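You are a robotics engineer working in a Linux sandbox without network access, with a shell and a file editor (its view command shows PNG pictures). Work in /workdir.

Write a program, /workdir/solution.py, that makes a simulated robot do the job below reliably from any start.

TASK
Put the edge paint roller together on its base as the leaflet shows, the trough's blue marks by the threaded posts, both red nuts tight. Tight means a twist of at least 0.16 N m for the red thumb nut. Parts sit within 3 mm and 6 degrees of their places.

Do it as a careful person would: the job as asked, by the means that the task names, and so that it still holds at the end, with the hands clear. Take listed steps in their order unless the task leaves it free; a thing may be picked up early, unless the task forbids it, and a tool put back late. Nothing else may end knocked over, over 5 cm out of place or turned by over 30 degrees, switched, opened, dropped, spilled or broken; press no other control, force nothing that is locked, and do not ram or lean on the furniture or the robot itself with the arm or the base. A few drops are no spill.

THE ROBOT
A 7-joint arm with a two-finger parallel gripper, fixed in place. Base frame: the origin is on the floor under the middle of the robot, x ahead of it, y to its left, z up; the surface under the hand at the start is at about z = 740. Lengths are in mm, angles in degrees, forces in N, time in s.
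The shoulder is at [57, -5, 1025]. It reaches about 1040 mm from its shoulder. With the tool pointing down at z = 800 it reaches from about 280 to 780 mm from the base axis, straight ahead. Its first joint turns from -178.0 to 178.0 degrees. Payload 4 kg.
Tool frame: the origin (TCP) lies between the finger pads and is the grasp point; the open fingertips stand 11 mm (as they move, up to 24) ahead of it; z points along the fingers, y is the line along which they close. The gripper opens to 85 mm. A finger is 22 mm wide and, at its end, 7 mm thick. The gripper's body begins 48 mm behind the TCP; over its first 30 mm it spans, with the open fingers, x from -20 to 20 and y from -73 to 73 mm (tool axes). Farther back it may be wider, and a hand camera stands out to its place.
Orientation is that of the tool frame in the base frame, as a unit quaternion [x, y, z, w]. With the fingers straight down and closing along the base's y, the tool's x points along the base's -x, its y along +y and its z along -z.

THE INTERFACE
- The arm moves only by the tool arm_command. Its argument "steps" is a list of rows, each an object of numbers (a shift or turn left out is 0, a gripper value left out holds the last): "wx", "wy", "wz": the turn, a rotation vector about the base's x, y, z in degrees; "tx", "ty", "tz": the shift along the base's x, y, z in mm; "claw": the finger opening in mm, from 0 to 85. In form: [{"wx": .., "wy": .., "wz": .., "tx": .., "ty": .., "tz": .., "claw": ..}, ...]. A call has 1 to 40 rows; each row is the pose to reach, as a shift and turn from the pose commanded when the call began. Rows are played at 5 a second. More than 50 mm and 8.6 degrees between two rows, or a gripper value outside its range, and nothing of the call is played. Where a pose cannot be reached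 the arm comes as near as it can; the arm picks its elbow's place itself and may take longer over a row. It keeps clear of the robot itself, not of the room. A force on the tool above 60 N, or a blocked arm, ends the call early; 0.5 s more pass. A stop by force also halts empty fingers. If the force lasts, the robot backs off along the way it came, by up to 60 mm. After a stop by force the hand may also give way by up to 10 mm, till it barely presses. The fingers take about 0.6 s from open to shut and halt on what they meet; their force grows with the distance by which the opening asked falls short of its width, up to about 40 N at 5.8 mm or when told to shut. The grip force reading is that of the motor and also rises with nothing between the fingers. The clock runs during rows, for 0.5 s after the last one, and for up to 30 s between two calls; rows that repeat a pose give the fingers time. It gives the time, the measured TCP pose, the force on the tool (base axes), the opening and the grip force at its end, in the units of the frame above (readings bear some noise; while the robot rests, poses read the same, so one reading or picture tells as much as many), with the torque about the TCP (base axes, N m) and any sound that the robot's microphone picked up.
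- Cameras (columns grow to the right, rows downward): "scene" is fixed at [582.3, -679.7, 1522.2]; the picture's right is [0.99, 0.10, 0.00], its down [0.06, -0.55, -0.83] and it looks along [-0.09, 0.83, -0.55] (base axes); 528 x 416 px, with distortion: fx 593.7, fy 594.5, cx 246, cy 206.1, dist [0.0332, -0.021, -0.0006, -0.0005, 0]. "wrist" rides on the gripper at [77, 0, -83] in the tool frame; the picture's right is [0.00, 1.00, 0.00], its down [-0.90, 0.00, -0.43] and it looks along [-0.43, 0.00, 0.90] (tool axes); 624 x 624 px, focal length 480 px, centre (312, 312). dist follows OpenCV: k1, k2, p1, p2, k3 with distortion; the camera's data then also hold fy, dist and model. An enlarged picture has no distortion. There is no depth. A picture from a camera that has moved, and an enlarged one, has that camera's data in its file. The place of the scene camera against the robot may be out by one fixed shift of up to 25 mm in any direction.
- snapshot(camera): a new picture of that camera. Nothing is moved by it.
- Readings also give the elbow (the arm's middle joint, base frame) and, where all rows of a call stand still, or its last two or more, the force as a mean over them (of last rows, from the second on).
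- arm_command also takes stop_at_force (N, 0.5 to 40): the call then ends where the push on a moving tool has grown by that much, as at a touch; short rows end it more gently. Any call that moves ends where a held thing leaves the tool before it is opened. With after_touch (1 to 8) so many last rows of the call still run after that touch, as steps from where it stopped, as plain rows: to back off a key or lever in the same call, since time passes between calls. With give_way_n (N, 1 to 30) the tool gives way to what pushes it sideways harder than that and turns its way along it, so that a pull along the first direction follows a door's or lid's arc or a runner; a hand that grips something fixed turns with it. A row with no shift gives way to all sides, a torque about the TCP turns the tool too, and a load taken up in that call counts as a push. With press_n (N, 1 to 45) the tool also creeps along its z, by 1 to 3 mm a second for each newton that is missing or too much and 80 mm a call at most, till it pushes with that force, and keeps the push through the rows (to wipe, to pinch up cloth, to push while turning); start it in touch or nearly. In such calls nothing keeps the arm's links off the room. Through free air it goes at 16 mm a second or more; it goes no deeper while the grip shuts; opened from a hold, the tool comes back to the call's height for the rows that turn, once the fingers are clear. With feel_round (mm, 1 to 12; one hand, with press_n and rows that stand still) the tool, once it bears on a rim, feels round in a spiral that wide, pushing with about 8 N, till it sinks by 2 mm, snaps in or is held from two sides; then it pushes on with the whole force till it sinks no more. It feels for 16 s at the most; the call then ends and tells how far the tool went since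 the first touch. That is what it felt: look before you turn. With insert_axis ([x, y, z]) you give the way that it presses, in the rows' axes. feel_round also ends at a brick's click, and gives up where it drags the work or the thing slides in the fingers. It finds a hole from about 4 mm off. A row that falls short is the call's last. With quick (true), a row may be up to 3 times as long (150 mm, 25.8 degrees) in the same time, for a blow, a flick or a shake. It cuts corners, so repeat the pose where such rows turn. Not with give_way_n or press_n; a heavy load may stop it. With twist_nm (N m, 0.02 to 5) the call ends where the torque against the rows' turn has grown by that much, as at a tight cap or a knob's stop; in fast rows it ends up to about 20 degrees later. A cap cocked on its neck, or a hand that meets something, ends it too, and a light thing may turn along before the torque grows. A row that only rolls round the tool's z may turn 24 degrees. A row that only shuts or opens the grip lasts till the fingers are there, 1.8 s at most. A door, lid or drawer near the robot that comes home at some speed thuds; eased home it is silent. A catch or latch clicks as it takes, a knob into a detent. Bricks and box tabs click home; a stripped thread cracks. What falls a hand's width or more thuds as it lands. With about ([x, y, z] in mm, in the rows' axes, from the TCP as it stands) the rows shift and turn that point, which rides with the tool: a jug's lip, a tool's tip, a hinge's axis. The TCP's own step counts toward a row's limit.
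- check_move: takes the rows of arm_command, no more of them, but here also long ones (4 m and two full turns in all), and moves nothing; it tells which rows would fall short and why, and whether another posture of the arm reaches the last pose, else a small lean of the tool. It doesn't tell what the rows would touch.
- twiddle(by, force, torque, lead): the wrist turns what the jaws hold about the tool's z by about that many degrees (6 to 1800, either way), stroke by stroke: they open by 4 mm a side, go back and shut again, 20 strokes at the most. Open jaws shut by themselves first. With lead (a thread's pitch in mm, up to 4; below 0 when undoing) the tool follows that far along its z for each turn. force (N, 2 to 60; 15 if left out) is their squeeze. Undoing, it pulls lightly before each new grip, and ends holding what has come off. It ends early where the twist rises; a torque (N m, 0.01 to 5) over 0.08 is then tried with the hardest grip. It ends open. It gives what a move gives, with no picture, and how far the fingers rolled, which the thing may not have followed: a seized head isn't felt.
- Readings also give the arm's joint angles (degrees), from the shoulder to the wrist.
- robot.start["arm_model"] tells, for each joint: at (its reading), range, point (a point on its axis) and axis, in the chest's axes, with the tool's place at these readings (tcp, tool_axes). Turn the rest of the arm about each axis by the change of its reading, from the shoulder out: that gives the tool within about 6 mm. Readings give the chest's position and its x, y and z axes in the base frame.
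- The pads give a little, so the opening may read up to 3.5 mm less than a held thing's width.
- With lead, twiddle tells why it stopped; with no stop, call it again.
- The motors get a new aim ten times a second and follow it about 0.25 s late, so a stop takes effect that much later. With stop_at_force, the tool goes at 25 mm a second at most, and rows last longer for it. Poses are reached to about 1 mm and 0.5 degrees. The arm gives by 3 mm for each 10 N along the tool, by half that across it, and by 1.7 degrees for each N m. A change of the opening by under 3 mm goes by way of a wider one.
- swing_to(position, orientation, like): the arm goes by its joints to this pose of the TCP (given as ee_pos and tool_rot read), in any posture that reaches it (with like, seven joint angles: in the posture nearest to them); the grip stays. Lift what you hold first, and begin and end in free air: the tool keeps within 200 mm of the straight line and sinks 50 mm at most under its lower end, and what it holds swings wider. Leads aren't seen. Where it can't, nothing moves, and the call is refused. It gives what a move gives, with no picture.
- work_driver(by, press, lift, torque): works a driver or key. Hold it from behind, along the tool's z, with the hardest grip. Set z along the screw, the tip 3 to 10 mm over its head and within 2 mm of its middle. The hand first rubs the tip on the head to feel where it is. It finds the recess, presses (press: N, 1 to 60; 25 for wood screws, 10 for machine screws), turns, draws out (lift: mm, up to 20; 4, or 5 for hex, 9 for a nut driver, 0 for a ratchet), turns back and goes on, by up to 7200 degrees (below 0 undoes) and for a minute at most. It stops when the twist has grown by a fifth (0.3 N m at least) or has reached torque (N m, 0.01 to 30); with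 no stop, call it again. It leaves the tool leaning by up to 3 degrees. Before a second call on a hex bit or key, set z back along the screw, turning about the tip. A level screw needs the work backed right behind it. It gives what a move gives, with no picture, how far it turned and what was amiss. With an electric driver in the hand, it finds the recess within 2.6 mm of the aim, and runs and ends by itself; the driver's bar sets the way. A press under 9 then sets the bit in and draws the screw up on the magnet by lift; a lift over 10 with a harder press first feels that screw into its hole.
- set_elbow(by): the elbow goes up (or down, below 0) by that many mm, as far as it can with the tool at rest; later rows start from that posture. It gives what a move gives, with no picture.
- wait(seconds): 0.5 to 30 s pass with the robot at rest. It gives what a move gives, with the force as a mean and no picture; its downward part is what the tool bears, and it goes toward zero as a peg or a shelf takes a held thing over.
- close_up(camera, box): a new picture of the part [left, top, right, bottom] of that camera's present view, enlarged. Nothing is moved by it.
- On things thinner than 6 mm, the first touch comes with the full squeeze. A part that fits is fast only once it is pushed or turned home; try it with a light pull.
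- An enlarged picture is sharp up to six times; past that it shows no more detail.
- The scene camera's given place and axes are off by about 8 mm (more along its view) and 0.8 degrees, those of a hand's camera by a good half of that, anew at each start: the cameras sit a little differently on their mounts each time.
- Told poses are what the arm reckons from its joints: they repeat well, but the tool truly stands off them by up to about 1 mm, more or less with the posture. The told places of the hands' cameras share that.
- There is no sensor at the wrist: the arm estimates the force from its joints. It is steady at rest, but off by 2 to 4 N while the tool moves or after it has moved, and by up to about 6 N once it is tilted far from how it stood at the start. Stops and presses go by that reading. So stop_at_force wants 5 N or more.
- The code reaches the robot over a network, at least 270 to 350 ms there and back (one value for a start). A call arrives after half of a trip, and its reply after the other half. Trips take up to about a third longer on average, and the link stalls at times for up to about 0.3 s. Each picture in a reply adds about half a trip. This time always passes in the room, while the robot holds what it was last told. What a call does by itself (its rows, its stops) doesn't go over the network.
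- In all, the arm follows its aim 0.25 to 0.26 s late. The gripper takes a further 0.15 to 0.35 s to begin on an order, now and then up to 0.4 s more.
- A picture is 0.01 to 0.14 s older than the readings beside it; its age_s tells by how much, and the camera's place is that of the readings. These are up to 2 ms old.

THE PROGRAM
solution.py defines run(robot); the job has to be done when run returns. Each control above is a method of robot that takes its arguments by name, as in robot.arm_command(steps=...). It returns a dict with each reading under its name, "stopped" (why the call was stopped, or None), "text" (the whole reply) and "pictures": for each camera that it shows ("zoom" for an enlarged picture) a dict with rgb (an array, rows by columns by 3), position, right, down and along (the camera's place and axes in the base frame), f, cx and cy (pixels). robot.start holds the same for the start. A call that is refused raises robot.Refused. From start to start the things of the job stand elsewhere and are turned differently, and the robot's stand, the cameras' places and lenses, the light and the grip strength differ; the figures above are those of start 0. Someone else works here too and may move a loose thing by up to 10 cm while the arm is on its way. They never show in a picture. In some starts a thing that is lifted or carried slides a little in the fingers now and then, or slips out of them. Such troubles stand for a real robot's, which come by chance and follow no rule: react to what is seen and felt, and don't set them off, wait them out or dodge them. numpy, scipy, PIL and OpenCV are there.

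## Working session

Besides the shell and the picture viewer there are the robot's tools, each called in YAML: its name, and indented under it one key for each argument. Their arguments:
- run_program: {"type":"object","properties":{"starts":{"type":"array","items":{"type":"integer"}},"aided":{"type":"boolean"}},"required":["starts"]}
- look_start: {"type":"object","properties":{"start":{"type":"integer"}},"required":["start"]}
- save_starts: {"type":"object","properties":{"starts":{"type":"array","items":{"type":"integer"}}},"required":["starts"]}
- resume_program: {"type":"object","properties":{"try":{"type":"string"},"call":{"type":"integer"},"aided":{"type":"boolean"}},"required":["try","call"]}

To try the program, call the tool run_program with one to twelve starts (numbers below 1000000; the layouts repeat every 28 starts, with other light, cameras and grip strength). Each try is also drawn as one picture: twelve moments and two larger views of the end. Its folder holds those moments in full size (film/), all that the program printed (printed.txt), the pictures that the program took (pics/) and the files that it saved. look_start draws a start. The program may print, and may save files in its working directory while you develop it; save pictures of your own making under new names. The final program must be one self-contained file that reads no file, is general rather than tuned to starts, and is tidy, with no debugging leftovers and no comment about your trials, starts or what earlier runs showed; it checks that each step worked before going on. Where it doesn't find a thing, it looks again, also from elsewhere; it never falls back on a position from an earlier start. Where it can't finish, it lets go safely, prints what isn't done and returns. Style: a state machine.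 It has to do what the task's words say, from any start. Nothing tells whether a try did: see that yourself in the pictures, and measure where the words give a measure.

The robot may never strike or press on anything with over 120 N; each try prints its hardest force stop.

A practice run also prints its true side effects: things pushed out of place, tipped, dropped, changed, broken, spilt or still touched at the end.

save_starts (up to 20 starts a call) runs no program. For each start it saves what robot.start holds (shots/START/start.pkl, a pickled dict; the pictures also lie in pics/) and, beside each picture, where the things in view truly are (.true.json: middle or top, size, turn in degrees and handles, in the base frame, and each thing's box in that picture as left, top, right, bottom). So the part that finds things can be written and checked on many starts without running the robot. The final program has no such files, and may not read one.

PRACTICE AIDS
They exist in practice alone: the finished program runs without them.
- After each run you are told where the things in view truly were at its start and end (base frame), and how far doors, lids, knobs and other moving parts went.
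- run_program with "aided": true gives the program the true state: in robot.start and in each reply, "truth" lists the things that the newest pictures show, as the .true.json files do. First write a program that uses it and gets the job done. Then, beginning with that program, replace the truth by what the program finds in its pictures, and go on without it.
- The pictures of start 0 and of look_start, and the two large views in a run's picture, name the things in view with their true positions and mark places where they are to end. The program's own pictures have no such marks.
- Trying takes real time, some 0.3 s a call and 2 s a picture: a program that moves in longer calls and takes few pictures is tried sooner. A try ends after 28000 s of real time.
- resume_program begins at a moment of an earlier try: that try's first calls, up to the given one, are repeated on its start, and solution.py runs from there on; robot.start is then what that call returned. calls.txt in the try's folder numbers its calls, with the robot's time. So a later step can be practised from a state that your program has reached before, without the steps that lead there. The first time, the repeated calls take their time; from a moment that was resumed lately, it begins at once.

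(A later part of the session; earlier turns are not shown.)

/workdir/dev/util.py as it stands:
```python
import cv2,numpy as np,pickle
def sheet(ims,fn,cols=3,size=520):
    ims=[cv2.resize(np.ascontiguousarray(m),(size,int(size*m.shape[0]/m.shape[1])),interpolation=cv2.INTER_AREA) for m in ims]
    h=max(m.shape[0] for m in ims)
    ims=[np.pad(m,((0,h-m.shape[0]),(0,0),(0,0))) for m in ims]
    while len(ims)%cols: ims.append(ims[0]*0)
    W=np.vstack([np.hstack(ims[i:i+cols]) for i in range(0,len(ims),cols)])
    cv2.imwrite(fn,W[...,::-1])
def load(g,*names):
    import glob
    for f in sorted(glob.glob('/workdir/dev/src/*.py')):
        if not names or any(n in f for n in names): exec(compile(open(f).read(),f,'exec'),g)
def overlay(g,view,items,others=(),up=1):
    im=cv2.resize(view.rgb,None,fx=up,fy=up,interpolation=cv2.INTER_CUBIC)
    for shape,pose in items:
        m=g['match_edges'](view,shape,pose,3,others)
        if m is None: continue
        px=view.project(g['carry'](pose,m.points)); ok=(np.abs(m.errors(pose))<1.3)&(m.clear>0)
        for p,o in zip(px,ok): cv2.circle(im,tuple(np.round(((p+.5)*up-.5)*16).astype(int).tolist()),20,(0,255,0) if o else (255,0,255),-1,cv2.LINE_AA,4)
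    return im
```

```bash
cd /workdir; cat dev/src/40_find.py dev/src/50_arm.py dev/src/55_plan.py
```

```text
# ------------------------------------------------------------ finding things

TILE = 60.0

# How far a pose may plausibly be off along and about three axes.
ON_TABLE = (2.0, 2.0, 0.4, 0.1, 0.1, 3.0)
STEADY = (1.0, 1.0, 0.4, 0.1, 0.1, 0.5)
IN_SEAT = (1.0, 1.0, 0.2, 0.3, 0.3, 1.5)
IN_HAND = (2.0, 2.0, 0.4, 0.7, 1.0, 4.0)
ANYHOW = (3.0, 3.0, 3.0, 6.0, 6.0, 6.0)


@functools.lru_cache(maxsize=None)
def template(shape, direction):
    """Places and tangents of some edge samples that show from a direction."""
    eye = shape.centre + 380 * unit(direction)
    index, points, weight = shape.visible(eye)
    some = spread_out(weight, 80)
    return points[some], shape.samples[index[some], 3:6]


@functools.lru_cache(maxsize=None)
def inner_points(shape):
    """Some points spread through a shape."""
    low, high = shape.hull.min(axis=0), shape.hull.max(axis=0)
    points = low + (high - low) * (np.arange(1500)[:, None] * (0.81917, 0.67104, 0.5497) % 1)
    return points[shape.depth(points) < -1][:40]


def sweep(view, kind, stance, period, centre):
    """The best rough pose of a thing that lies in a stance on the tile round a centre, with its score."""
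    shape = kind.shape
    pitch = max(1.5, shape.radius / 22)
    marks = np.linspace(-TILE / 2, TILE / 2, int(TILE / pitch) + 1)
    steps = np.array(list(itertools.product(marks, marks, [0.0])))
    stance = kind.resting(stance, 0)
    middle = centre + carry(stance, shape.centre)
    steps = steps[view.edge_distance(middle + steps) < 0.5 * shape.radius * view.scale(middle)]
    best = (0.0, None)
    if len(steps) == 0 or not view.coloured(middle + 1.4 * steps, kind.colour).any():
        return best
    for yaw in np.linspace(0, period, int(np.radians(period) * shape.radius / (1.5 * pitch)) + 1, endpoint=False):
        pose = shift(*centre) @ turn(yaw * Z) @ stance
        filled = view.coloured(steps[:, None] + carry(pose, inner_points(shape)[:10]), kind.colour).mean(axis=1)
        likely = filled >= 0.5
        if likely.any():
            direction = np.round(9 * unit(view.camera[:3, 3] - middle) @ pose[:3, :3])
            points, tangents = template(shape, tuple(direction))
            scores = view.agreement(carry(pose, points), tangents @ pose[:3, :3].T, steps[likely], pitch)
            scores *= np.minimum(1, filled[likely] + 0.3)
            if scores.max() > best[0]:
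                best = (float(scores.max()), shift(*steps[likely][scores.argmax()]) @ pose)
    return best


def best_views(views, points, count, least=0.7):
    """The views that show most of the points, the nearest first."""
    rated = [(view.sees(points).mean(), view) for view in views]
    rated = [(seen - np.linalg.norm(view.camera[:3, 3] - points.mean(axis=0)) / view.focal, view)
             for seen, view in rated if seen >= least]
    return [view for _, view in sorted(rated, key=lambda pair: -pair[0])[:count]]


def likeness(view, kind, pose, others=()):
    """How much a view looks like a thing at a pose, by edges and colours (0 to 1)."""
    points = carry(pose, inner_points(kind.shape))
    points = points[view.sees(points, others)]
    if len(points) < 3:
        return 0.0
    score = support(view, kind.shape, pose, others) * min(1.0, view.coloured(points, kind.colour).mean() + 0.5)
    if kind.blue_marks:
        marks = carry(pose, kind.blue_marks)
        marks = marks[view.sees(marks, [*others, (kind.shape, pose, -0.1)])]
        score *= min(1.0, 0.6 + 2 * view.coloured(marks, BLUE).mean()) if len(marks) else 1.0
    return score


def settle(views, kind, pose, freedom, others):
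    """Fits a rough pose to the views that show it best. Gives its likeness, the pose and the number of views."""
    some = best_views(views, carry(pose, kind.shape.hull), 3)
    pose, _ = refine(some, kind.shape, pose, freedom, others, reaches=(4 + int(kind.shape.radius / 25), 5, 4, 3, 3))
    return float(np.mean([likeness(view, kind, pose, others) for view in some] or 0.0)), pose, len(some)


def candidates(views, kind, tiles, stances, known):
    """Places clear of the known things where the views may show a thing, as settle gives them, the best first."""
    rough = []
    around = (TILE / 2 + 0.7 * kind.shape.radius) * np.column_stack([polygon(1, 12), np.zeros(12)])
    for centre in tiles:
        for view in best_views(views, centre + np.vstack([around, around / 2]), 1, 0.5):
            rough += [(*sweep(view, kind, stance, period, centre), period) for stance, period in stances]
    found = []
    for score, pose, period in sorted(rough, key=lambda guess: -guess[0]):
        if score < 0.2 or len(found) >= 12 + 6 * len(stances):
            break
        if gap_between(kind.shape, pose, known) > -3.5:
            others = blockers(Thing(kind, pose), known)
            for angle in (0, 180) if period > 180 else (0,):
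                turned = nudged(pose, np.r_[0, 0, 0, angle * Z], kind.shape.centre)
                found.append(settle(views, kind, turned, ON_TABLE, others))
    return sorted(found, key=lambda fit: -fit[0])


# ----------------------------------------------------------------- the arm

class Trouble(Exception):
    """A step did not work out."""


class Arm:
    """Moves the tool and keeps track of what it was told and what it reads."""

    ROW_KEYS = ("tx", "ty", "tz", "wx", "wy", "wz")
    MAX_ROLL = 190.0
    MIN_SPARE = 4.0

    def __init__(self, robot):
        self.robot = robot
        start = robot.start
        points = np.array(start["arm_model"]["point"])
        self.chest = frame(*start["chest axes"], start["chest position"])
        self.shoulder = carry(self.chest, np.r_[points[0, :2], points[1, 2]])
        self.upper_arm = np.linalg.norm(points[3] - points[1])
        self.forearm = np.linalg.norm(points[5] - points[3])
        self.hand_length = np.linalg.norm(start["arm_model"]["tcp"] - points[5])
        self.aim, self.readings = np.eye(4), 0
        self.read(start, aim_lost=True)

    def call(self, control, **arguments):
        try:
            return getattr(self.robot, control)(**arguments)
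        except self.robot.Refused as refusal:
            raise Trouble(f"{control} was refused ({refusal})") from None

    def read(self, reply, aim_lost=False):
        """Takes in a reply. The commanded pose is known only as a mean of the readings."""
        self.reply = reply
        self.pose = shift(*reply["ee_pos"])
        self.pose[:3, :3] = Rotation.from_quat(reply["tool_rot"]).as_matrix()
        self.opening = reply["gripper_width"]
        self.force = np.array(reply["contact_force"], float)
        self.joints = np.array(reply["joint angles"], float)
        self.stopped = reply["stopped"]
        distance, angle = apart(self.aim, self.pose)
        if not (aim_lost or self.stopped) and (distance > 6 or angle > 3):
            self.stopped = "the pose was not reached"
        if aim_lost or self.stopped:
            self.aim, self.readings = self.pose, 0
        elif np.linalg.norm(self.force) < 6:
            self.readings += 1
            self.aim = nudged(self.aim, offset(self.aim, self.pose) / min(self.readings, 6))

    def posture(self, pose):
        """Spare reach, wrist bend and wrist roll at a pose, with the elbow up."""
        toward = pose[:3, 3] - self.hand_length * pose[:3, 2] - self.shoulder
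        length = np.linalg.norm(toward)
        along = toward / length
        cosine = (length ** 2 + self.forearm ** 2 - self.upper_arm ** 2) / (2 * length * self.forearm)
        drop = np.arccos(np.clip(cosine, -1, 1))
        forearm = np.cos(drop) * along - np.sin(drop) * unit(Z - along[2] * along)
        hinge = np.cross(forearm, pose[:3, 2]) @ pose[:3, :3]
        bend = np.degrees(np.arccos(np.clip(forearm @ pose[:3, 2], -1, 1)))
        return self.upper_arm + self.forearm - length, bend, wrap(90 + heading(hinge))

    def reaches(self, pose):
        spare, bend, _ = self.posture(pose)
        return self.MIN_SPARE <= spare < 440 and 18 < bend < 113

    def eased(self, pose, spare, axis=None):
        """The pose, leaned toward the shoulder as little as it takes to leave some reach to spare."""
        natural = unit(np.cross(pose[:3, 3] - self.shoulder, Z))
        axis = natural if axis is None else axis * np.sign(axis @ natural)
        for angle in np.arange(0, 50, 0.5):
            leaned = nudged(pose, np.r_[0, 0, 0, angle * axis])
            if self.posture(leaned)[0] >= spare:
                break
        return leaned

    def roll_now(self):
        return self.joints[6] + wrap(self.posture(self.aim)[2] - self.joints[6])

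    def roll_for(self, pose, start):
        """The wrist roll at a pose, reached from the roll start by the shortest way allowed."""
        roll = self.posture(pose)[2]
        near = start + wrap(roll - start)
        return near if abs(near) <= self.MAX_ROLL else roll

    def play(self, path, claw=None, **options):
        """Passes through the poses of a path, one a row. False if the arm was stopped."""
        path = [self.aim] + [self.eased(pose, 0.0) for pose in path]
        poses = [pose for start, end in zip(path, path[1:]) for pose in self.line(start, end, 48)]
        while poses:
            count = 1
            while count < min(40, len(poses)) and apart(self.aim, poses[count])[1] < 170:
                count += 1
            rows = [dict(zip(self.ROW_KEYS, map(float, offset(self.aim, p)))) for p in poses[:count]]
            if claw is not None:
                rows[0]["claw"] = float(np.clip(claw, 0, OPEN))
            reply = self.call("arm_command", steps=rows, **options)
            self.aim, poses = poses[count - 1], poses[count:]
            self.read(reply, aim_lost="press_n" in options or "give_way_n" in options)
            if self.stopped:
                return False
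        return True

    @staticmethod
    def line(start, end, pace):
        """Poses from start to end, at most pace mm apart."""
        step = offset(start, end)
        count = int(max(np.linalg.norm(step[:3]) / pace, np.linalg.norm(step[3:]) / 8.3)) + 1
        return [nudged(start, step * (k + 1) / count) for k in range(count)]

    def move(self, pose, pace=25.0, claw=None, **options):
        return self.play(self.line(self.aim, pose, pace), claw, **options)

    def set_claw(self, opening):
        self.play([self.aim], opening)

    def travel(self, goal, level, claw=None):
        """Rises to the level, goes over with the wrist turning the way it can, and comes down."""
        first, last = (shift(z=max(0.0, level - p[2, 3])) @ p for p in (self.aim, goal))
        roll = self.roll_now()
        needed = self.roll_for(last, roll) - roll
        needed += wrap(heading(last[:3, 3] - self.shoulder) - heading(first[:3, 3] - self.shoulder))
        *_, sine, cosine = Rotation.from_matrix(last[:3, :3] @ first[:3, :3].T).as_quat()
        spin = needed + wrap(2 * heading((cosine, sine)) - needed)
        step = offset(first, nudged(last, np.r_[0, 0, 0, -spin * Z]))
        count = int(1.3 * max(np.linalg.norm(step[:3]) / 36, (abs(spin) + np.linalg.norm(step[3:])) / 8.2)) + 2
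        speed = np.minimum(1, 5 * np.minimum(np.arange(count) + 0.5, count - np.arange(count) - 0.5) / count)
        path = self.line(self.aim, first, 20)
        path += [nudged(nudged(first, step * s), np.r_[0, 0, 0, spin * s * Z]) for s in np.cumsum(speed) / speed.sum()]
        path += self.line(last, goal, 15) + [goal]
        if not self.play(path, claw):
            raise Trouble(f"the arm was stopped on its way ({self.stopped})")

    def unwind(self, goal):
        """Goes to a pose in free air by the joints, into the posture with the elbow up."""
        _, bend, roll = self.posture(goal)
        like = [heading(goal[:3, 3] - self.shoulder), 30, 0, 80, 0, bend, np.clip(roll, -170, 170)]
        reply = self.call("swing_to", position=goal[:3, 3].tolist(), like=[float(q) for q in like],
                          orientation=Rotation.from_matrix(goal[:3, :3]).as_quat().tolist())
        self.aim = goal
        self.read(reply)


class Eye:
    """The hand camera. Its true place on the hand differs from the told one by a correction."""

    def __init__(self, robot, arm):
        self.robot, self.arm = robot, arm
        self.lens = robot.start["pictures"]["wrist"]
        self.told = inverse(arm.pose) @ camera_pose(self.lens)
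        self.mount = self.told.copy()
        self.count = 1
        self.white = None

    def pose_for(self, point, yaw, pitch, distance, above=8.0):
        """The tool pose that shows a point at a distance, so many degrees above the picture's middle."""
        tool = tool_pose((0, 0, 0), yaw, pitch)
        return shift(*(point - carry(tool @ self.mount @ turn(above * X), distance * Z))) @ tool

    def look(self, points=None):
        """Takes a picture, enlarged to the points if there are any."""
        if points is None:
            picture = self.robot.snapshot(camera="wrist")["pictures"]["wrist"]
        else:
            whole = Camera(self.lens, self.arm.pose @ self.mount)
            pixels = np.clip(whole.project(points), 0, whole.size)
            half = min(max(np.ptp(pixels, axis=0).max() / 2 + 24, 100), whole.size.min() / 2)
            middle = np.clip((pixels.min(axis=0) + pixels.max(axis=0)) / 2, half, whole.size - half)
            box = [int(v) for v in (*(middle - half), *(middle + half))]
            picture = self.robot.close_up(camera="wrist", box=box)["pictures"]["zoom"]
        told = camera_pose(picture)
        self.count += 1
        self.told = nudged(self.told, offset(self.told, inverse(self.arm.pose) @ told) / self.count)
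        tool = told @ inverse(self.told)
        return View(picture, tool @ self.mount, [(fingers_shape(round(self.arm.opening)), tool, 0.5)], tool, self.white)

    def find_pads(self, view):
        """Corrects the mount by where the open fingers show."""
        pads = pads_shape(self.arm.opening)
        own = View(view.picture, self.mount)
        sideways, ahead = np.arange(-15, 15.1, 0.75), np.arange(-32, 32.1, 1.0)
        steps = np.array(list(itertools.product(sideways, sideways, ahead))) @ self.mount[:3, :3].T
        scores = slide(own, pads, UPRIGHT, steps, 0.7)
        fits = [refine([own], pads, shift(*steps[k]), (3, 3, 3, 0.01, 0.01, 0.01)) for k in np.argsort(-scores)[:5]]
        pose, share = max(fits, key=lambda fit: fit[1])
        if share < 0.4:
            raise Trouble("the fingers were not recognised in the hand camera")
        self.mount = inverse(pose) @ self.mount

    def calibrate(self, wide, views, shape, pose):
        """Fits the mount, and the pose of an upright thing, to wide views of the fingers and views of the thing."""
        pads = pads_shape(self.arm.opening)
        own = [View(v.picture, self.mount) for v in wide]
        mount, tools = self.mount, [camera_pose(v.picture) @ inverse(self.told) for v in views]
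        spread = np.r_[[5] * 3, [0.7] * 3, [10] * 4, [0.3] * 3 * len(views)]

        def apply(values):
            self.mount = nudged(mount, values[:6])
            for view in own:
                view.camera = self.mount
            for view, tool, error in zip(views, tools, values[10:].reshape(-1, 3)):
                view.camera = shift(*error) @ tool @ self.mount
            return nudged(pose, np.r_[values[6:9], values[9] * Z])

        def errors(values, seen, held):
            placed = apply(values)
            found = [np.sqrt(m.weight * m.clear) * m.errors(p) for ms, p in ((seen, placed), (held, UPRIGHT)) for m in ms]
            return np.concatenate(found + [0.5 * values / spread] * 8)

        values = np.zeros(len(spread))
        apply(values)
        guesses = [track(v, shape, pose, 8, (3, 3, 3, 0.5, 0.5, 1))[0] for v in views]
        for reach in (4, 4, 3, 3):
            seen = [m for m in (match_edges(v, shape, g, reach) for v, g in zip(views, guesses)) if m]
            held = [m for m in (match_edges(v, pads, UPRIGHT, reach) for v in own) if m]
            values = least_squares(errors, values, loss="cauchy", x_scale=spread, args=(seen, held), max_nfev=25).x
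            guesses = [apply(values)] * len(views)
        share = np.median([support(v, shape, guesses[0]) for v in views])
        if share < 0.5:
            raise Trouble("the views of the base do not agree")
        return guesses[0]


# ------------------------------------------------------------ choosing grips

@dataclass
class Plan:
    """How a part is taken, and the pose in which it is to be left."""
    grip: Grip
    opening: float
    goal: np.ndarray
    cost: float


class Planner:
    """Weighs the grips on a part by room for the hand and by the arm's posture."""

    RELEASE = 6.0

    def __init__(self, arm, table):
        self.arm, self.table = arm, table

    def taking_pose(self, thing, grip):
        """The tool pose for a grip. At the end of its reach the hand leans a little sideways."""
        tool = thing.pose @ grip.pose
        if self.arm.posture(tool)[0] >= self.arm.MIN_SPARE + 2:
            return tool
        lean = offset(tool, self.arm.eased(tool, self.arm.MIN_SPARE + 2, tool[:3, 0]))
        return nudged(tool, lean, (fingertip(grip.width) - 5) * Z)

    def taking_cost(self, thing, grip):
        if (thing.pose @ grip.pose)[2, 2] > -0.45:
            return np.inf
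        tool = self.taking_pose(thing, grip)
        skew = apart(tool, thing.pose @ grip.pose)[1]
        return grip.cost + 1.5 * skew + self.posture_cost(tool) if skew <= 10 else np.inf

    def posture_cost(self, tool):
        if tool[2, 2] > -0.45 or not self.arm.reaches(tool):
            return np.inf
        spare, _, roll = self.arm.posture(tool)
        away = unit((tool[:3, 3] - self.arm.shoulder) * (1, 1, 0))
        lean = np.degrees(np.arccos(min(1.0, -tool[2, 2])))
        return (lean / 8 + max(0.0, 25 - spare) / 6 + max(0.0, abs(roll) - 165) / 20
                + 2 * max(0.0, tool[:3, 0] @ away) + 12 * max(0.0, -tool[:3, 2] @ away))

    def room_cost(self, tool, width, opening, things):
        """The cost of the hand standing at a pose, while its fingers go between an opening and a width."""
        fingers = fingers_shape(round(opening))
        floor = carry(tool, fingers_shape(round(width)).hull)[:, 2].min() - self.table
        body = min(carry(tool, WRIST.hull)[:, 2].min() - self.table, gap_between(WRIST, tool, things))
        if floor < 0.9 or body < 4:
            return np.inf
        gap = min(gap_between(fingers, tool, things), gap_between(fingers_shape(round(width)), tool, things))
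        return np.inf if gap < 0.4 else 3 / gap + 12 / body

    def best(self, thing, goals, things):
        """The best plan to take a thing to one of the goal poses, or None."""
        things = [t for t in things if t is not thing]
        options = []
        for grip in thing.kind.grips:
            taking = self.taking_cost(thing, grip)
            if taking < np.inf:
                options += [(taking + 2 * self.posture_cost(goal @ grip.pose), grip, goal) for goal in goals]
        best = Plan(None, OPEN, None, np.inf)
        for cost, grip, goal in sorted(options, key=lambda option: option[0]):
            if cost + 1.5 >= best.cost:
                break
            cost += self.room_cost(goal @ grip.pose, grip.width, grip.width + self.RELEASE, things)
            for spare, penalty in ((16, 0.0), (10, 0.5), (6, 2.0)):
                if cost + penalty < best.cost:
                    tool = self.taking_pose(thing, grip)
                    total = cost + penalty + self.room_cost(tool, grip.width, grip.width + spare, things)
                    if total < best.cost:
                        best = Plan(grip, grip.width + spare, goal, total)
        return best if best.grip else None
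```

```bash
cd /workdir; cat dev/src/60_bench.py dev/src/70_job.py; cat dev/x_log.py; cat dev/sh.py; cat dev/data.py
```

```text
# ---------------------------------------------------------------- the bench

class Bench:
    """What is known of the things on the table, and how to look for them."""

    ROUGH_TABLE = 740.0
    LOOKOUT = 410.0
    NEARBY = ((-10, -60), (-70, 60))
    ALL_ROUND = ((40, -200), (40, 0), (40, 200), (-120, 200), (-120, 0), (-120, -200))
    FAR_ROUND = ((-40, -340), (130, -300), (130, -100), (130, 100), (130, 300), (-40, 360),
                 (-200, 300), (-40, 110), (-200, 100), (-200, -100), (-40, -110), (-200, -300))

    def __init__(self, robot, arm, eye):
        self.robot, self.arm, self.eye = robot, arm, eye
        self.table = self.ROUGH_TABLE
        self.base = None
        self.things = []
        self.fitted = {}

    def loose(self, kind):
        return [t for t in self.things if t.kind is kind and t not in self.fitted.values()]

    def missing(self, kind):
        return max(1, sum(seat.kind is kind for seat in SEATS)) - sum(t.kind is kind for t in self.things)

    def lookout_pose(self, point):
        """The tool pose that looks straight down on a point from above all that stands on the table."""
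        away = (point - self.arm.shoulder) * (1, 1, 0)
        point = self.arm.shoulder * (1, 1, 0) + unit(away) * np.clip(np.linalg.norm(away), 330, 780) + self.table * Z
        return self.eye.pose_for(point, heading(away) + 180, 25, self.LOOKOUT, 0)

    def go_over(self, point):
        pose = self.lookout_pose(point)
        self.arm.travel(pose, pose[2, 3])

    def overlook(self, centre, pattern):
        """Wide views from places round a centre, given as steps outward and to the left."""
        outward = turn(heading(centre - self.arm.shoulder) * Z)
        views = []
        for step in pattern:
            self.go_over(centre + carry(outward, (*step, 0)))
            views.append(self.eye.look())
        return views

    def tiles(self, centre, radius, kind):
        """Middles of the tiles to search, on the table and on what a part can lie on."""
        flat = np.r_[centre[:2], self.table] + lattice(radius, TILE)
        tiles = [flat]
        for thing in self.things if kind.grips else ():
            local, shape = carry(inverse(thing.pose), flat), thing.kind.shape
            over = np.all(np.abs(local[:, :2]) < shape.hull.max(axis=0)[:2] + TILE / 2, axis=1)
            tiles += [flat[over] + (thing.pose[2, 3] + z - self.table) * Z for z in SHELVES.get(thing.kind, ())]
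        return np.vstack(tiles)

    def confirm(self, kind, pose, views, known):
        """Takes an enlarged look at a doubtful find from a new place. Gives its pose, or None."""
        thing = Thing(kind, pose)
        others = blockers(thing, known)
        places = [thing.middle + np.r_[step, 0] for step in polygon(60, 6)]
        self.go_over(max(places, key=lambda p: min(np.linalg.norm((v.camera[:3, 3] - p)[:2]) for v in views)))
        view = self.eye.look(thing.hull)
        pose, _ = track(view, kind.shape, pose, 5, ON_TABLE, others, swing=4)
        fits = [settle([view] + views, kind, pose, freedom, others) for freedom in (ON_TABLE, ANYHOW)]
        score, pose, _ = fits[fits[1][0] > fits[0][0] + 0.12]
        return pose if score > 0.6 and likeness(view, kind, pose, others) > 0.55 else None

    def find(self, kind, views, tiles, stances, known):
        """Yields the things of a kind that the views show, other than the known ones."""
        known, tried = list(known), []
        for score, pose, count in candidates(views, kind, tiles, stances, known):
            if score < 0.5 or len(tried) >= 4:
                return
            if gap_between(kind.shape, pose, known) < -2 or any(max(apart(kind.nearest(p, pose), pose)) < 5 for p in tried):
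                continue
            if score < 0.78 or count < 2:
                tried.append(pose)
                pose = self.confirm(kind, pose, views, known)
            if pose is not None:
                known.append(Thing(kind, pose))
                yield known[-1]

    def green_patches(self):
        """Where the first pictures show something like the base, the likeliest first."""
        patches = []
        for picture in self.robot.start["pictures"].values():
            view = View(picture, camera_pose(picture))
            green = cv2.morphologyEx(view.mask(GREEN), cv2.MORPH_OPEN, np.ones((3, 3), np.uint8))
            for outline in cv2.findContours(green, cv2.RETR_EXTERNAL, cv2.CHAIN_APPROX_NONE)[0]:
                points = view.on_level(outline[:, 0], self.table + DECK)
                area, middle = cv2.contourArea(points[:, :2].astype(np.float32)), points.mean(axis=0)
                if area > 3000 and 250 < np.linalg.norm((middle - self.arm.shoulder)[:2]) < 780:
                    patches.append((abs(np.log(area / 21000)), middle))
        return [middle for _, middle in sorted(patches, key=lambda patch: patch[0])[:4]]

    def find_base(self):
        start = self.arm.pose[:3, 3]
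        places = self.green_patches() + [carry(turn(angle * Z), unit(start * (1, 1, 0)) * 600) for angle in (0, 25, -25, 50)]
        self.arm.unwind(self.lookout_pose(places[0]))
        self.arm.set_claw(OPEN)
        self.eye.find_pads(self.eye.look())
        for place, lift in itertools.product(places, (0, 25, -25)):
            views = self.overlook(place, self.NEARBY)
            tiles = self.tiles(place, 220, BASE) + lift * Z
            self.base = next(self.find(BASE, views, tiles, BASE.stances[:1], []), None)
            if self.base:
                self.things = [self.base]
                ring = carry(self.base.pose, np.column_stack([polygon(115, 200), np.zeros(200)]))
                self.eye.white = np.median(np.vstack([v.rgb[v.cells(ring[v.sees(ring)])] for v in views]), axis=0)
                return
        raise Trouble("the base was not found")

    def calibrate(self):
        """Looks at the base from several sides to fit the camera's mount and the table's height."""
        outward = heading(self.base.middle - self.arm.shoulder)
        wide, close = [self.eye.look()], []
        for yaw, pitch, distance in ((-150, 25, 300), (-100, 10, 250), (-40, -10, 270), (-260, 10, 250), (-320, -10, 270)):
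            self.arm.travel(self.eye.pose_for(self.base.middle, outward + yaw, pitch, distance), self.table + 150)
            close.append(self.eye.look(self.base.hull))
        wide.append(self.eye.look())
        self.base.pose = self.eye.calibrate(wide, close, BASE.shape, self.base.pose)
        self.table = self.base.pose[2, 3]

    def review(self, centre, pattern, carried=None):
        """Looks round a centre, forgets what is no longer there, and looks for what is missing."""
        views = self.overlook(centre, pattern)
        radius = np.linalg.norm(pattern, axis=1).max() + (60 if pattern is self.NEARBY else 220)
        for thing in [t for t in self.things if t is not carried and t not in self.fitted.values()]:
            score, pose, count = settle(views, thing.kind, thing.pose, ON_TABLE, blockers(thing, self.things))
            if thing is self.base:
                if count and score < 0.6:
                    tiles = self.tiles(thing.middle, 150, BASE)
                    self.move_base(next(self.find(BASE, views, tiles, BASE.stances[:1], []), thing).pose)
            elif count and score < 0.55:
                self.things.remove(thing)
            elif count > 1:
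                thing.pose = pose
        for toppled in (False, True):
            for kind in (BOARD, TROUGH, LID, NUT, BEARING, WIPER, KEEPER, ROLLER, CHEEK):
                if self.missing(kind) and (kind.grips or not toppled):
                    stances = kind.stances[1:] if toppled else kind.stances[:1]
                    known = [self.base] if kind is BOARD else self.things
                    finds = self.find(kind, views, self.tiles(centre, radius + 90 * (kind is BOARD), kind), stances, known)
                    self.things += itertools.islice(finds, self.missing(kind))

    def free_spots(self, radius, carried):
        """Places near the base where the table is bare, the handiest first."""
        views = self.overlook(self.base.middle, ((-90, -150), (-90, 0), (-90, 150)))
        disc = lattice(radius, 5)

        def bare(spot):
            near = [t for t in self.things if t is not carried]
            return (all(t.kind.shape.depth(carry(inverse(t.pose), spot + 5 * Z)) > radius for t in near) and any(
                np.mean((view.edge_distance(spot + disc) > 2.5) & view.coloured(spot + disc, BARE)) > 0.96
                for view in best_views(views, spot + disc, 2, 0.99)))

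        def bother(spot):
            return abs(np.linalg.norm((spot - self.arm.shoulder)[:2]) - 500) + 0.3 * np.linalg.norm(spot - self.base.middle)

        return filter(bare, sorted(self.base.pose[:3, 3] + lattice(380, 15), key=bother))

    def move_base(self, pose):
        change = pose @ inverse(self.base.pose)
        self.base.pose = pose
        for thing in self.fitted.values():
            thing.pose = change @ thing.pose

    def follow_base(self, view):
        """Fits the base, with all that is on it, to a view."""
        self.move_base(shift(*self.base.pose[:2, 3], self.table) @ turn(heading(self.base.pose[:3, 0]) * Z))
        pose, share = track(view, BASE.shape, self.base.pose, 4, STEADY, blockers(self.base, self.things))
        if share < 0.55:
            raise Trouble("the base is not where it was")
        self.move_base(pose)

    def seat_pose(self, seat, view=None):
        """Where a seat is. Parts that guide it have some play; a view tells how they stand."""
        pose = self.base.pose @ seat.pose
        if not seat.hosts:
            return pose
        hosts = [self.fitted[host] for host in seat.hosts]
        for host in hosts if view else ():
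            found, share = track(view, host.kind.shape, host.pose, 2, IN_SEAT, blockers(host, self.things))
            if share > 0.5:
                host.pose = found
        planned = np.vstack([carry(self.base.pose @ host.pose, host.kind.shape.hull) for host in seat.hosts])
        actual = np.vstack([carry(thing.kind.nearest(thing.pose, pose), thing.kind.shape.hull) for thing in hosts])
        before, after = (points[:, 0] + 1j * points[:, 1] for points in (planned, actual))
        spin = np.angle(np.vdot(before - before.mean(), after - after.mean()), deg=True)
        return shift(*actual.mean(axis=0)[:2]) @ turn(spin * Z) @ shift(*-planned.mean(axis=0)[:2]) @ pose

    def misfit(self, seat, thing):
        """How far a thing is from a seat: distance, and angle without any spin of a round part."""
        wanted = self.base.pose @ seat.pose
        distance, angle = apart(wanted, thing.kind.nearest(thing.pose, wanted), thing.kind.shape.centre)
        if thing.kind in SPIN_AXES:
            axis = SPIN_AXES[thing.kind]
            angle = np.degrees(np.arccos(min(1.0, abs((wanted[:3, :3] @ axis) @ (thing.pose[:3, :3] @ axis)))))
        return distance, angle


# ------------------------------------------------------------------ the job

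class Job:
    """The state machine. Each state is a method that returns the next one."""

    def __init__(self, robot):
        self.arm = Arm(robot)
        self.eye = Eye(robot, self.arm)
        self.bench = Bench(self.arm, self.eye)
        self.seat = self.part = self.plan = self.held = None

    def run(self):
        state, setbacks = self.begin, 0
        while state:
            try:
                state = state()
            except Trouble:
                setbacks += 1
                state = self.recover if setbacks < 4 else None

    def recover(self):
        self.arm.move(shift(z=30) @ self.arm.aim, 10)
        return self.choose

    def begin(self):
        self.bench.find_base()
        self.bench.calibrate()
        self.planner = Planner(self.arm, self.bench.table)
        self.bench.survey()
        return self.choose

    def choose(self):
        self.seat = next((seat for seat in SEATS if seat not in self.bench.fitted), None)
        if self.seat is None:
            return None
        goals = [self.bench.seat_pose(self.seat) @ s for s in self.seat.kind.symmetries]
        plans = [(part, self.planner.best(part, goals, self.bench.things)) for part in self.bench.loose(self.seat.kind)]
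        self.part, self.plan = min(((part, plan) for part, plan in plans if plan), key=lambda pair: pair[1].cost)
        return self.approach

    def approach(self):
        part, shape = self.part, self.part.kind.shape
        above = shift(z=45) @ self.planner.taking_pose(part, self.plan.grip)
        self.arm.travel(above, self.bench.table + 135, self.plan.opening)
        view = self.eye.look(part.middle + 1.3 * (part.hull - part.middle))
        pose, share = track(view, shape, part.pose, 5, ON_TABLE, self.bench.blockers(part), swing=6)
        if share < 0.5:
            raise Trouble("part not there")
        part.pose = pose
        return self.grasp

    def grasp(self):
        grip = self.plan.grip
        tool = self.planner.taking_pose(self.part, grip)
        path = Arm.line(self.arm.aim, shift(z=25) @ tool, 5) + Arm.line(shift(z=25) @ tool, tool, 4)
        if not self.arm.play(path, stop_at_force=9):
            raise Trouble("touched")
        self.arm.set_claw(grip.width - 10)
        if not -4 < self.arm.opening - grip.width < 2:
            raise Trouble("missed")
        self.held = inverse(grip.pose)
        return self.carry

    def hand_height(self):
        return self.arm.pose[2, 3] - carry(self.arm.pose @ self.held, self.part.kind.shape.hull)[:, 2].min()

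    def tool_for(self, height):
        return shift(z=height) @ self.plan.goal @ inverse(self.held)

    def carry(self):
        self.arm.move(shift(z=20) @ self.arm.aim, 7)
        self.arm.travel(self.tool_for(self.seat.entry + 10), self.bench.table + 98 + self.hand_height())
        self.tries = 0
        return self.align

    def align(self):
        part, shape = self.part, self.part.kind.shape
        if self.arm.opening < self.plan.grip.width - 4.5:
            raise Trouble("lost")
        view = self.eye.look(np.vstack([carry(self.arm.pose @ self.held, shape.hull), carry(self.plan.goal, shape.hull),
                                        *(self.bench.fitted[h].hull for h in self.seat.hosts),
                                        carry(self.plan.goal, 45 * np.vstack([X, Y, -X, -Y]))]))
        part.pose, share = track(view, shape, view.tool @ self.held, 8, IN_HAND, (), view.tool @ frame(X, Z, -Y), 12)
        if share < 0.4:
            raise Trouble("part not seen in hand")
        self.held = inverse(view.tool) @ part.pose
        if not self.bench.follow_base(view):
            raise Trouble("base not there")
        seat = self.bench.seat_pose(self.seat, view)
        self.plan.goal = min((seat @ s for s in part.kind.symmetries), key=lambda goal: apart(goal, part.pose)[1])
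        step = offset(part.pose, self.plan.goal, shape.centre)
        if np.linalg.norm(step[:2]) > 2.5 or np.linalg.norm(step[3:]) > 3:
            self.arm.move(self.tool_for(self.seat.entry + 7), 4)
            return self.align
        return self.insert

    def height(self):
        return offset(self.plan.goal, self.arm.pose @ self.held, self.part.kind.shape.centre)[2]

    def insert(self):
        entry = self.seat.entry
        self.tries += 1
        stations = [self.arm.aim] + [self.tool_for(h) for h in (entry + 3, entry - 4, min(3, entry - 4), -0.5)]
        path = [p for a, b, pace in zip(stations, stations[1:], (2, 1.5, 4, 1.5)) for p in Arm.line(a, b, pace)]
        self.arm.play(path, stop_at_force=7)
        if self.part.kind is NUT:
            return self.tighten
        if self.height() > 1.5:
            if self.tries > 4:
                raise Trouble("does not go in")
            self.arm.move(shift(z=entry + 6 - self.height()) @ self.arm.aim, 6)
            return self.align
        return self.release

    def tighten(self):
        return None

    def release(self):
        self.arm.set_claw(self.plan.grip.width + Planner.RELEASE)
        self.part.pose = self.plan.goal
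        self.arm.move(shift(z=45) @ self.arm.aim, 10)
        return self.verify

    def verify(self):
        part = self.part
        view = self.eye.look(np.vstack([part.hull, carry(part.pose, 50 * np.vstack([X, Y, -X, -Y]))]))
        self.bench.follow_base(view)
        part.pose, share = track(view, part.kind.shape, part.pose, 3, IN_SEAT, self.bench.blockers(part))
        self.bench.fitted[self.seat] = part
        return self.choose


def run(robot):
    Job(robot).run()


# ---- dev logging
import sys, pickle, time
sys.path.insert(0,'/workdir/dev')
import util as _u
np.set_printoptions(precision=2,suppress=True,linewidth=220)
_L=dict(f=None,n=0,view=None,items=[],job=None,calls=0)
def log(*a):
    if _L['f'] is None: _L['f']=open('log.txt','w')
    print(*a,file=_L['f'],flush=True)
def _flush():
    v=_L['view']
    if v is not None:
        im=v.rgb.copy()
        for shape,pose,others in _L['items']:
            m=match_edges(v,shape,pose,3,others)
            if m is None: continue
            px=v.project(carry(pose,m.points)); ok=(np.abs(m.errors(pose))<1.3)&(m.clear>0)
            for p,o in zip(px,ok): cv2.circle(im,tuple(np.round(p*16).astype(int).tolist()),18,(0,255,0) if o else (255,0,255),-1,cv2.LINE_AA,4)
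        cv2.putText(im,str(_L['n']),(5,25),0,.8,(255,255,0),2)
        cv2.imwrite('v%03d.jpg'%_L['n'],im[...,::-1],[1,88])
    _L['view']=None; _L['items']=[]
_look=Eye.look
def _look2(self,*a,**k):
    _flush(); v=_look(self,*a,**k); _L['n']+=1; _L['view']=v; _L['calls']+=1; j=_L['job']
    pickle.dump(dict(picture=dict(v.picture,rgb=cv2.imencode('.png',v.rgb)[1]),camera=v.camera,tool=v.tool,opening=self.arm.opening,table=j.bench.table,held=j.held,things=[(t.kind.name,t.pose) for t in j.bench.things]),open('v%03d.pkl'%_L['n'],'wb'))
    return v
Eye.look=_look2
_track=track
_names={id(k.shape):k.name for k in (BASE,BOARD,TROUGH,CHEEK,BEARING,WIPER,ROLLER,KEEPER,NUT,LID)}
def track(view,shape,pose,reach,freedom,others=(),axes=UPRIGHT,swing=0.0):
    p,s=_track(view,shape,pose,reach,freedom,others,axes,swing)
    if view is _L['view']:
        _L['items'].append((shape,p,others)); d=offset(pose,p,shape.centre); A=(axes if axes is not UPRIGHT else pose)[:3,:3]
        log('     v%d track %s %.2f'%(_L['n'],_names.get(id(shape)),s),np.r_[d[:3]@A,d[3:]@A])
    return p,s
_call=Arm.call
def _call2(self,control,**k):
    r=_call(self,control,**k); _L['calls']+=1
    o={a:b for a,b in k.items() if a not in('steps','position','orientation','like')}
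    if o or r['stopped'] or 'sound' in r['text'].lower() or len(k.get('steps',[0,0]))==1:
        log('     #%d'%_L['calls'],control,o,'stop:',r['stopped'],'z',r['ee_pos'][2],'F',r['contact_force'],'w',r['gripper_width'],r['finger_force'],{a:b for a,b in r.items() if a not in _KNOWN})
    return r
_KNOWN=('ee_pos','tool_rot','contact_force','ft_torque','gripper_width','finger_force','joint angles','elbow','clock','stopped','text','pictures','chest position','chest axes','truth','mean force',"joints allow a turn about the tool's z of")
Arm.call=_call2
def _wrap(name):
    f=getattr(Job,name)
    @functools.wraps(f)
    def g(self):
        _L['job']=self
        if name in('choose','align','tighten'):
            pickle.dump(_dump(self),open('s%03d.pkl'%_L['calls'],'wb'))
        log('#%d t=%.0f %s [%s] w=%.1f'%(_L['calls'],self.arm.reply['clock'],name,self.seat and self.seat.name,self.arm.opening),'h=%.1f'%self.height() if self.held is not None else '')
        try: return f(self)
        except Trouble as e: log('  TROUBLE',e); raise
        finally: _flush()
    setattr(Job,name,g)
def _dump(j):
    b=j.bench; T=b.things
    return dict(calls=_L['calls'],mount=j.eye.mount,told=j.eye.told,count=j.eye.count,aim=j.arm.aim,table=b.table,things=[(t.kind.name,t.pose) for t in T],fitted={s.name:T.index(t) for s,t in b.fitted.items()},
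        seat=j.seat and j.seat.name,part=T.index(j.part) if j.part in T else None,held=j.held,
        plan=j.plan and j.part and j.plan.grip in j.part.kind.grips and (j.part.kind.grips.index(j.plan.grip),j.plan.opening,j.plan.goal,j.plan.cost))
def _restore(j,fn):
    d=pickle.load(open(fn,'rb')); K={k.name:k for k in (BASE,BOARD,TROUGH,CHEEK,BEARING,WIPER,ROLLER,KEEPER,NUT,LID)}; S={s.name:s for s in SEATS}
    b=j.bench; _L['calls']=d['calls']; _L['job']=j; j.eye.mount,j.eye.told,j.eye.count,j.arm.aim,b.table=d['mount'],d['told'],d['count'],d['aim'],d['table']; j.arm.readings=6
    b.things=[Thing(K[n],p) for n,p in d['things']]; b.base=[t for t in b.things if t.kind is BASE][0]; b.fitted={S[n]:b.things[i] for n,i in d['fitted'].items()}
    j.planner=Planner(j.arm,b.table); j.seat=S.get(d['seat']); j.held=d['held']
    if d['part'] is not None: j.part=b.things[d['part']]
    if d['plan']: j.plan=Plan(j.part.kind.grips[d['plan'][0]],*d['plan'][1:])
import inspect as _i
for _n,_f in list(vars(Job).items()):
    if callable(_f) and _n not in('run','__init__','height','hand_height') and _f.__code__.co_argcount==1: _wrap(_n)
_run=run
def run(robot):
    pickle.dump(robot.start,open('start.pkl','wb')); _run(robot)
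import sys,cv2,glob; sys.path.insert(0,'/workdir/dev')
import util
d=sorted(glob.glob('/workdir/runs/'+sys.argv[1]))[-1]; size=int(sys.argv[2]); ns=[]
for a in sys.argv[3:]:
    ns+=list(range(int(a.split('-')[0]),int(a.split('-')[-1])+1))
ims=[cv2.imread(d+'/v%03d.jpg'%n)[...,::-1] for n in ns]
util.sheet(ims,'/workdir/dev/o.png',min(len(ims),1900//size),size)
import sys,pickle,json,glob,time,os; sys.path.insert(0,'/workdir/dev')
import util
util.load(globals())
np.set_printoptions(precision=2,suppress=True,linewidth=200)
def mk(eye,pt,w=85):
    tool=camera_pose(pt[0])@inverse(eye.told)
    return View(pt[0],tool@eye.mount,[(fingers_shape(w),tool,0.5)],tool)
def setup(d):
    rec=pickle.load(open(f'/workdir/runs/{d}/survey.pkl','rb'))
    class R: start=rec['start']
    arm=Arm(R); eye=Eye(R,arm); eye.told=rec['told']; eye.mount=eye.told.copy(); arm.opening=rec['w']
    fn=f'/workdir/runs/{d}/cal.pkl'
    if not os.path.exists(fn):
        eye.find_pads(mk(eye,rec['pads']))
        t=rec['truth'][0]; base=shift(*t['centre'][:2],740)@turn(t['yaw']*Z)
        p=eye.calibrate([mk(eye,p) for p in rec['cal']],base_shape(),base)
        pickle.dump((eye.mount,p),open(fn,'wb'))
    eye.mount,base=pickle.load(open(fn,'rb'))
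    return rec,arm,eye,base
def tpose(t): return shift(*t['centre'][:2],t['foot_top_z'][0])@turn(t['yaw']*Z)
ALL=[os.path.basename(os.path.dirname(f)) for f in sorted(glob.glob('/workdir/runs/*/survey.pkl'))]
KN={k.name:k for k in (BASE,BOARD,TROUGH,CHEEK,BEARING,WIPER,ROLLER,KEEPER,NUT,LID)}
def loadv(run,n):
    d=pickle.load(open(sorted(glob.glob(f'/workdir/runs/{run}'))[-1]+'/v%03d.pkl'%n,'rb')); p=dict(d['picture']); p['rgb']=cv2.imdecode(p['rgb'],1)
    v=View(p,d['camera'],[(fingers_shape(round(d['opening'])),d['tool'],.5)],d['tool']); d['things']=[Thing(KN[n],q) for n,q in d['things']]
    return v,d
```

```bash
cd /workdir; cat dev/x_exp.py | head -80
```

```text
def _exp(self):
    arm=self.arm; e=self.seat.entry
    for dx,dy in OFFS:
        while self.align()!=self.insert: pass
        d=shift(*(arm.aim[:3,0]*dx+arm.aim[:3,1]*dy))
        st=[arm.aim]+[d@self.tool_for(h) for h in (e+3,e-4,min(3,e-4),-0.5)]
        arm.play([p for a,b,pace in zip(st,st[1:],(2,1.5,4,1.5)) for p in Arm.line(a,b,pace)],stop_at_force=7)
        err=lambda:(offset(self.tool_for(self.height()),arm.pose)[:3]@arm.pose[:3,:3])[:2]
        msg='RES %s h=%.1f err %s F %s %s'%((dx,dy),self.height(),err(),arm.force,bool(arm.stopped))
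        if self.height()>(7.5 if self.part.kind is NUT else 1.5):
            t=arm.reply['clock']
            arm.play([arm.aim]*2,press_n=10,feel_round=2.5,insert_axis=[0,0,-1])
            msg+=' -> h=%.1f err %s F %s %.0fs %s'%(self.height(),err(),arm.force,arm.reply['clock']-t,[l for l in arm.reply['text'].split('\n') if l.split(':')[0] not in _KNOWN or 'stop' in l])
        log(msg)
        arm.move(shift(z=e+8-self.height())@arm.aim,5)
Job.exp=_exp
OFFS=[(0,0),(0,0),(.5,0),(-.5,0),(1,0),(-1,0),(0,.6),(0,-.6),(0,1.2),(0,-1.2),(2,0),(-1.5,1.5)]
```

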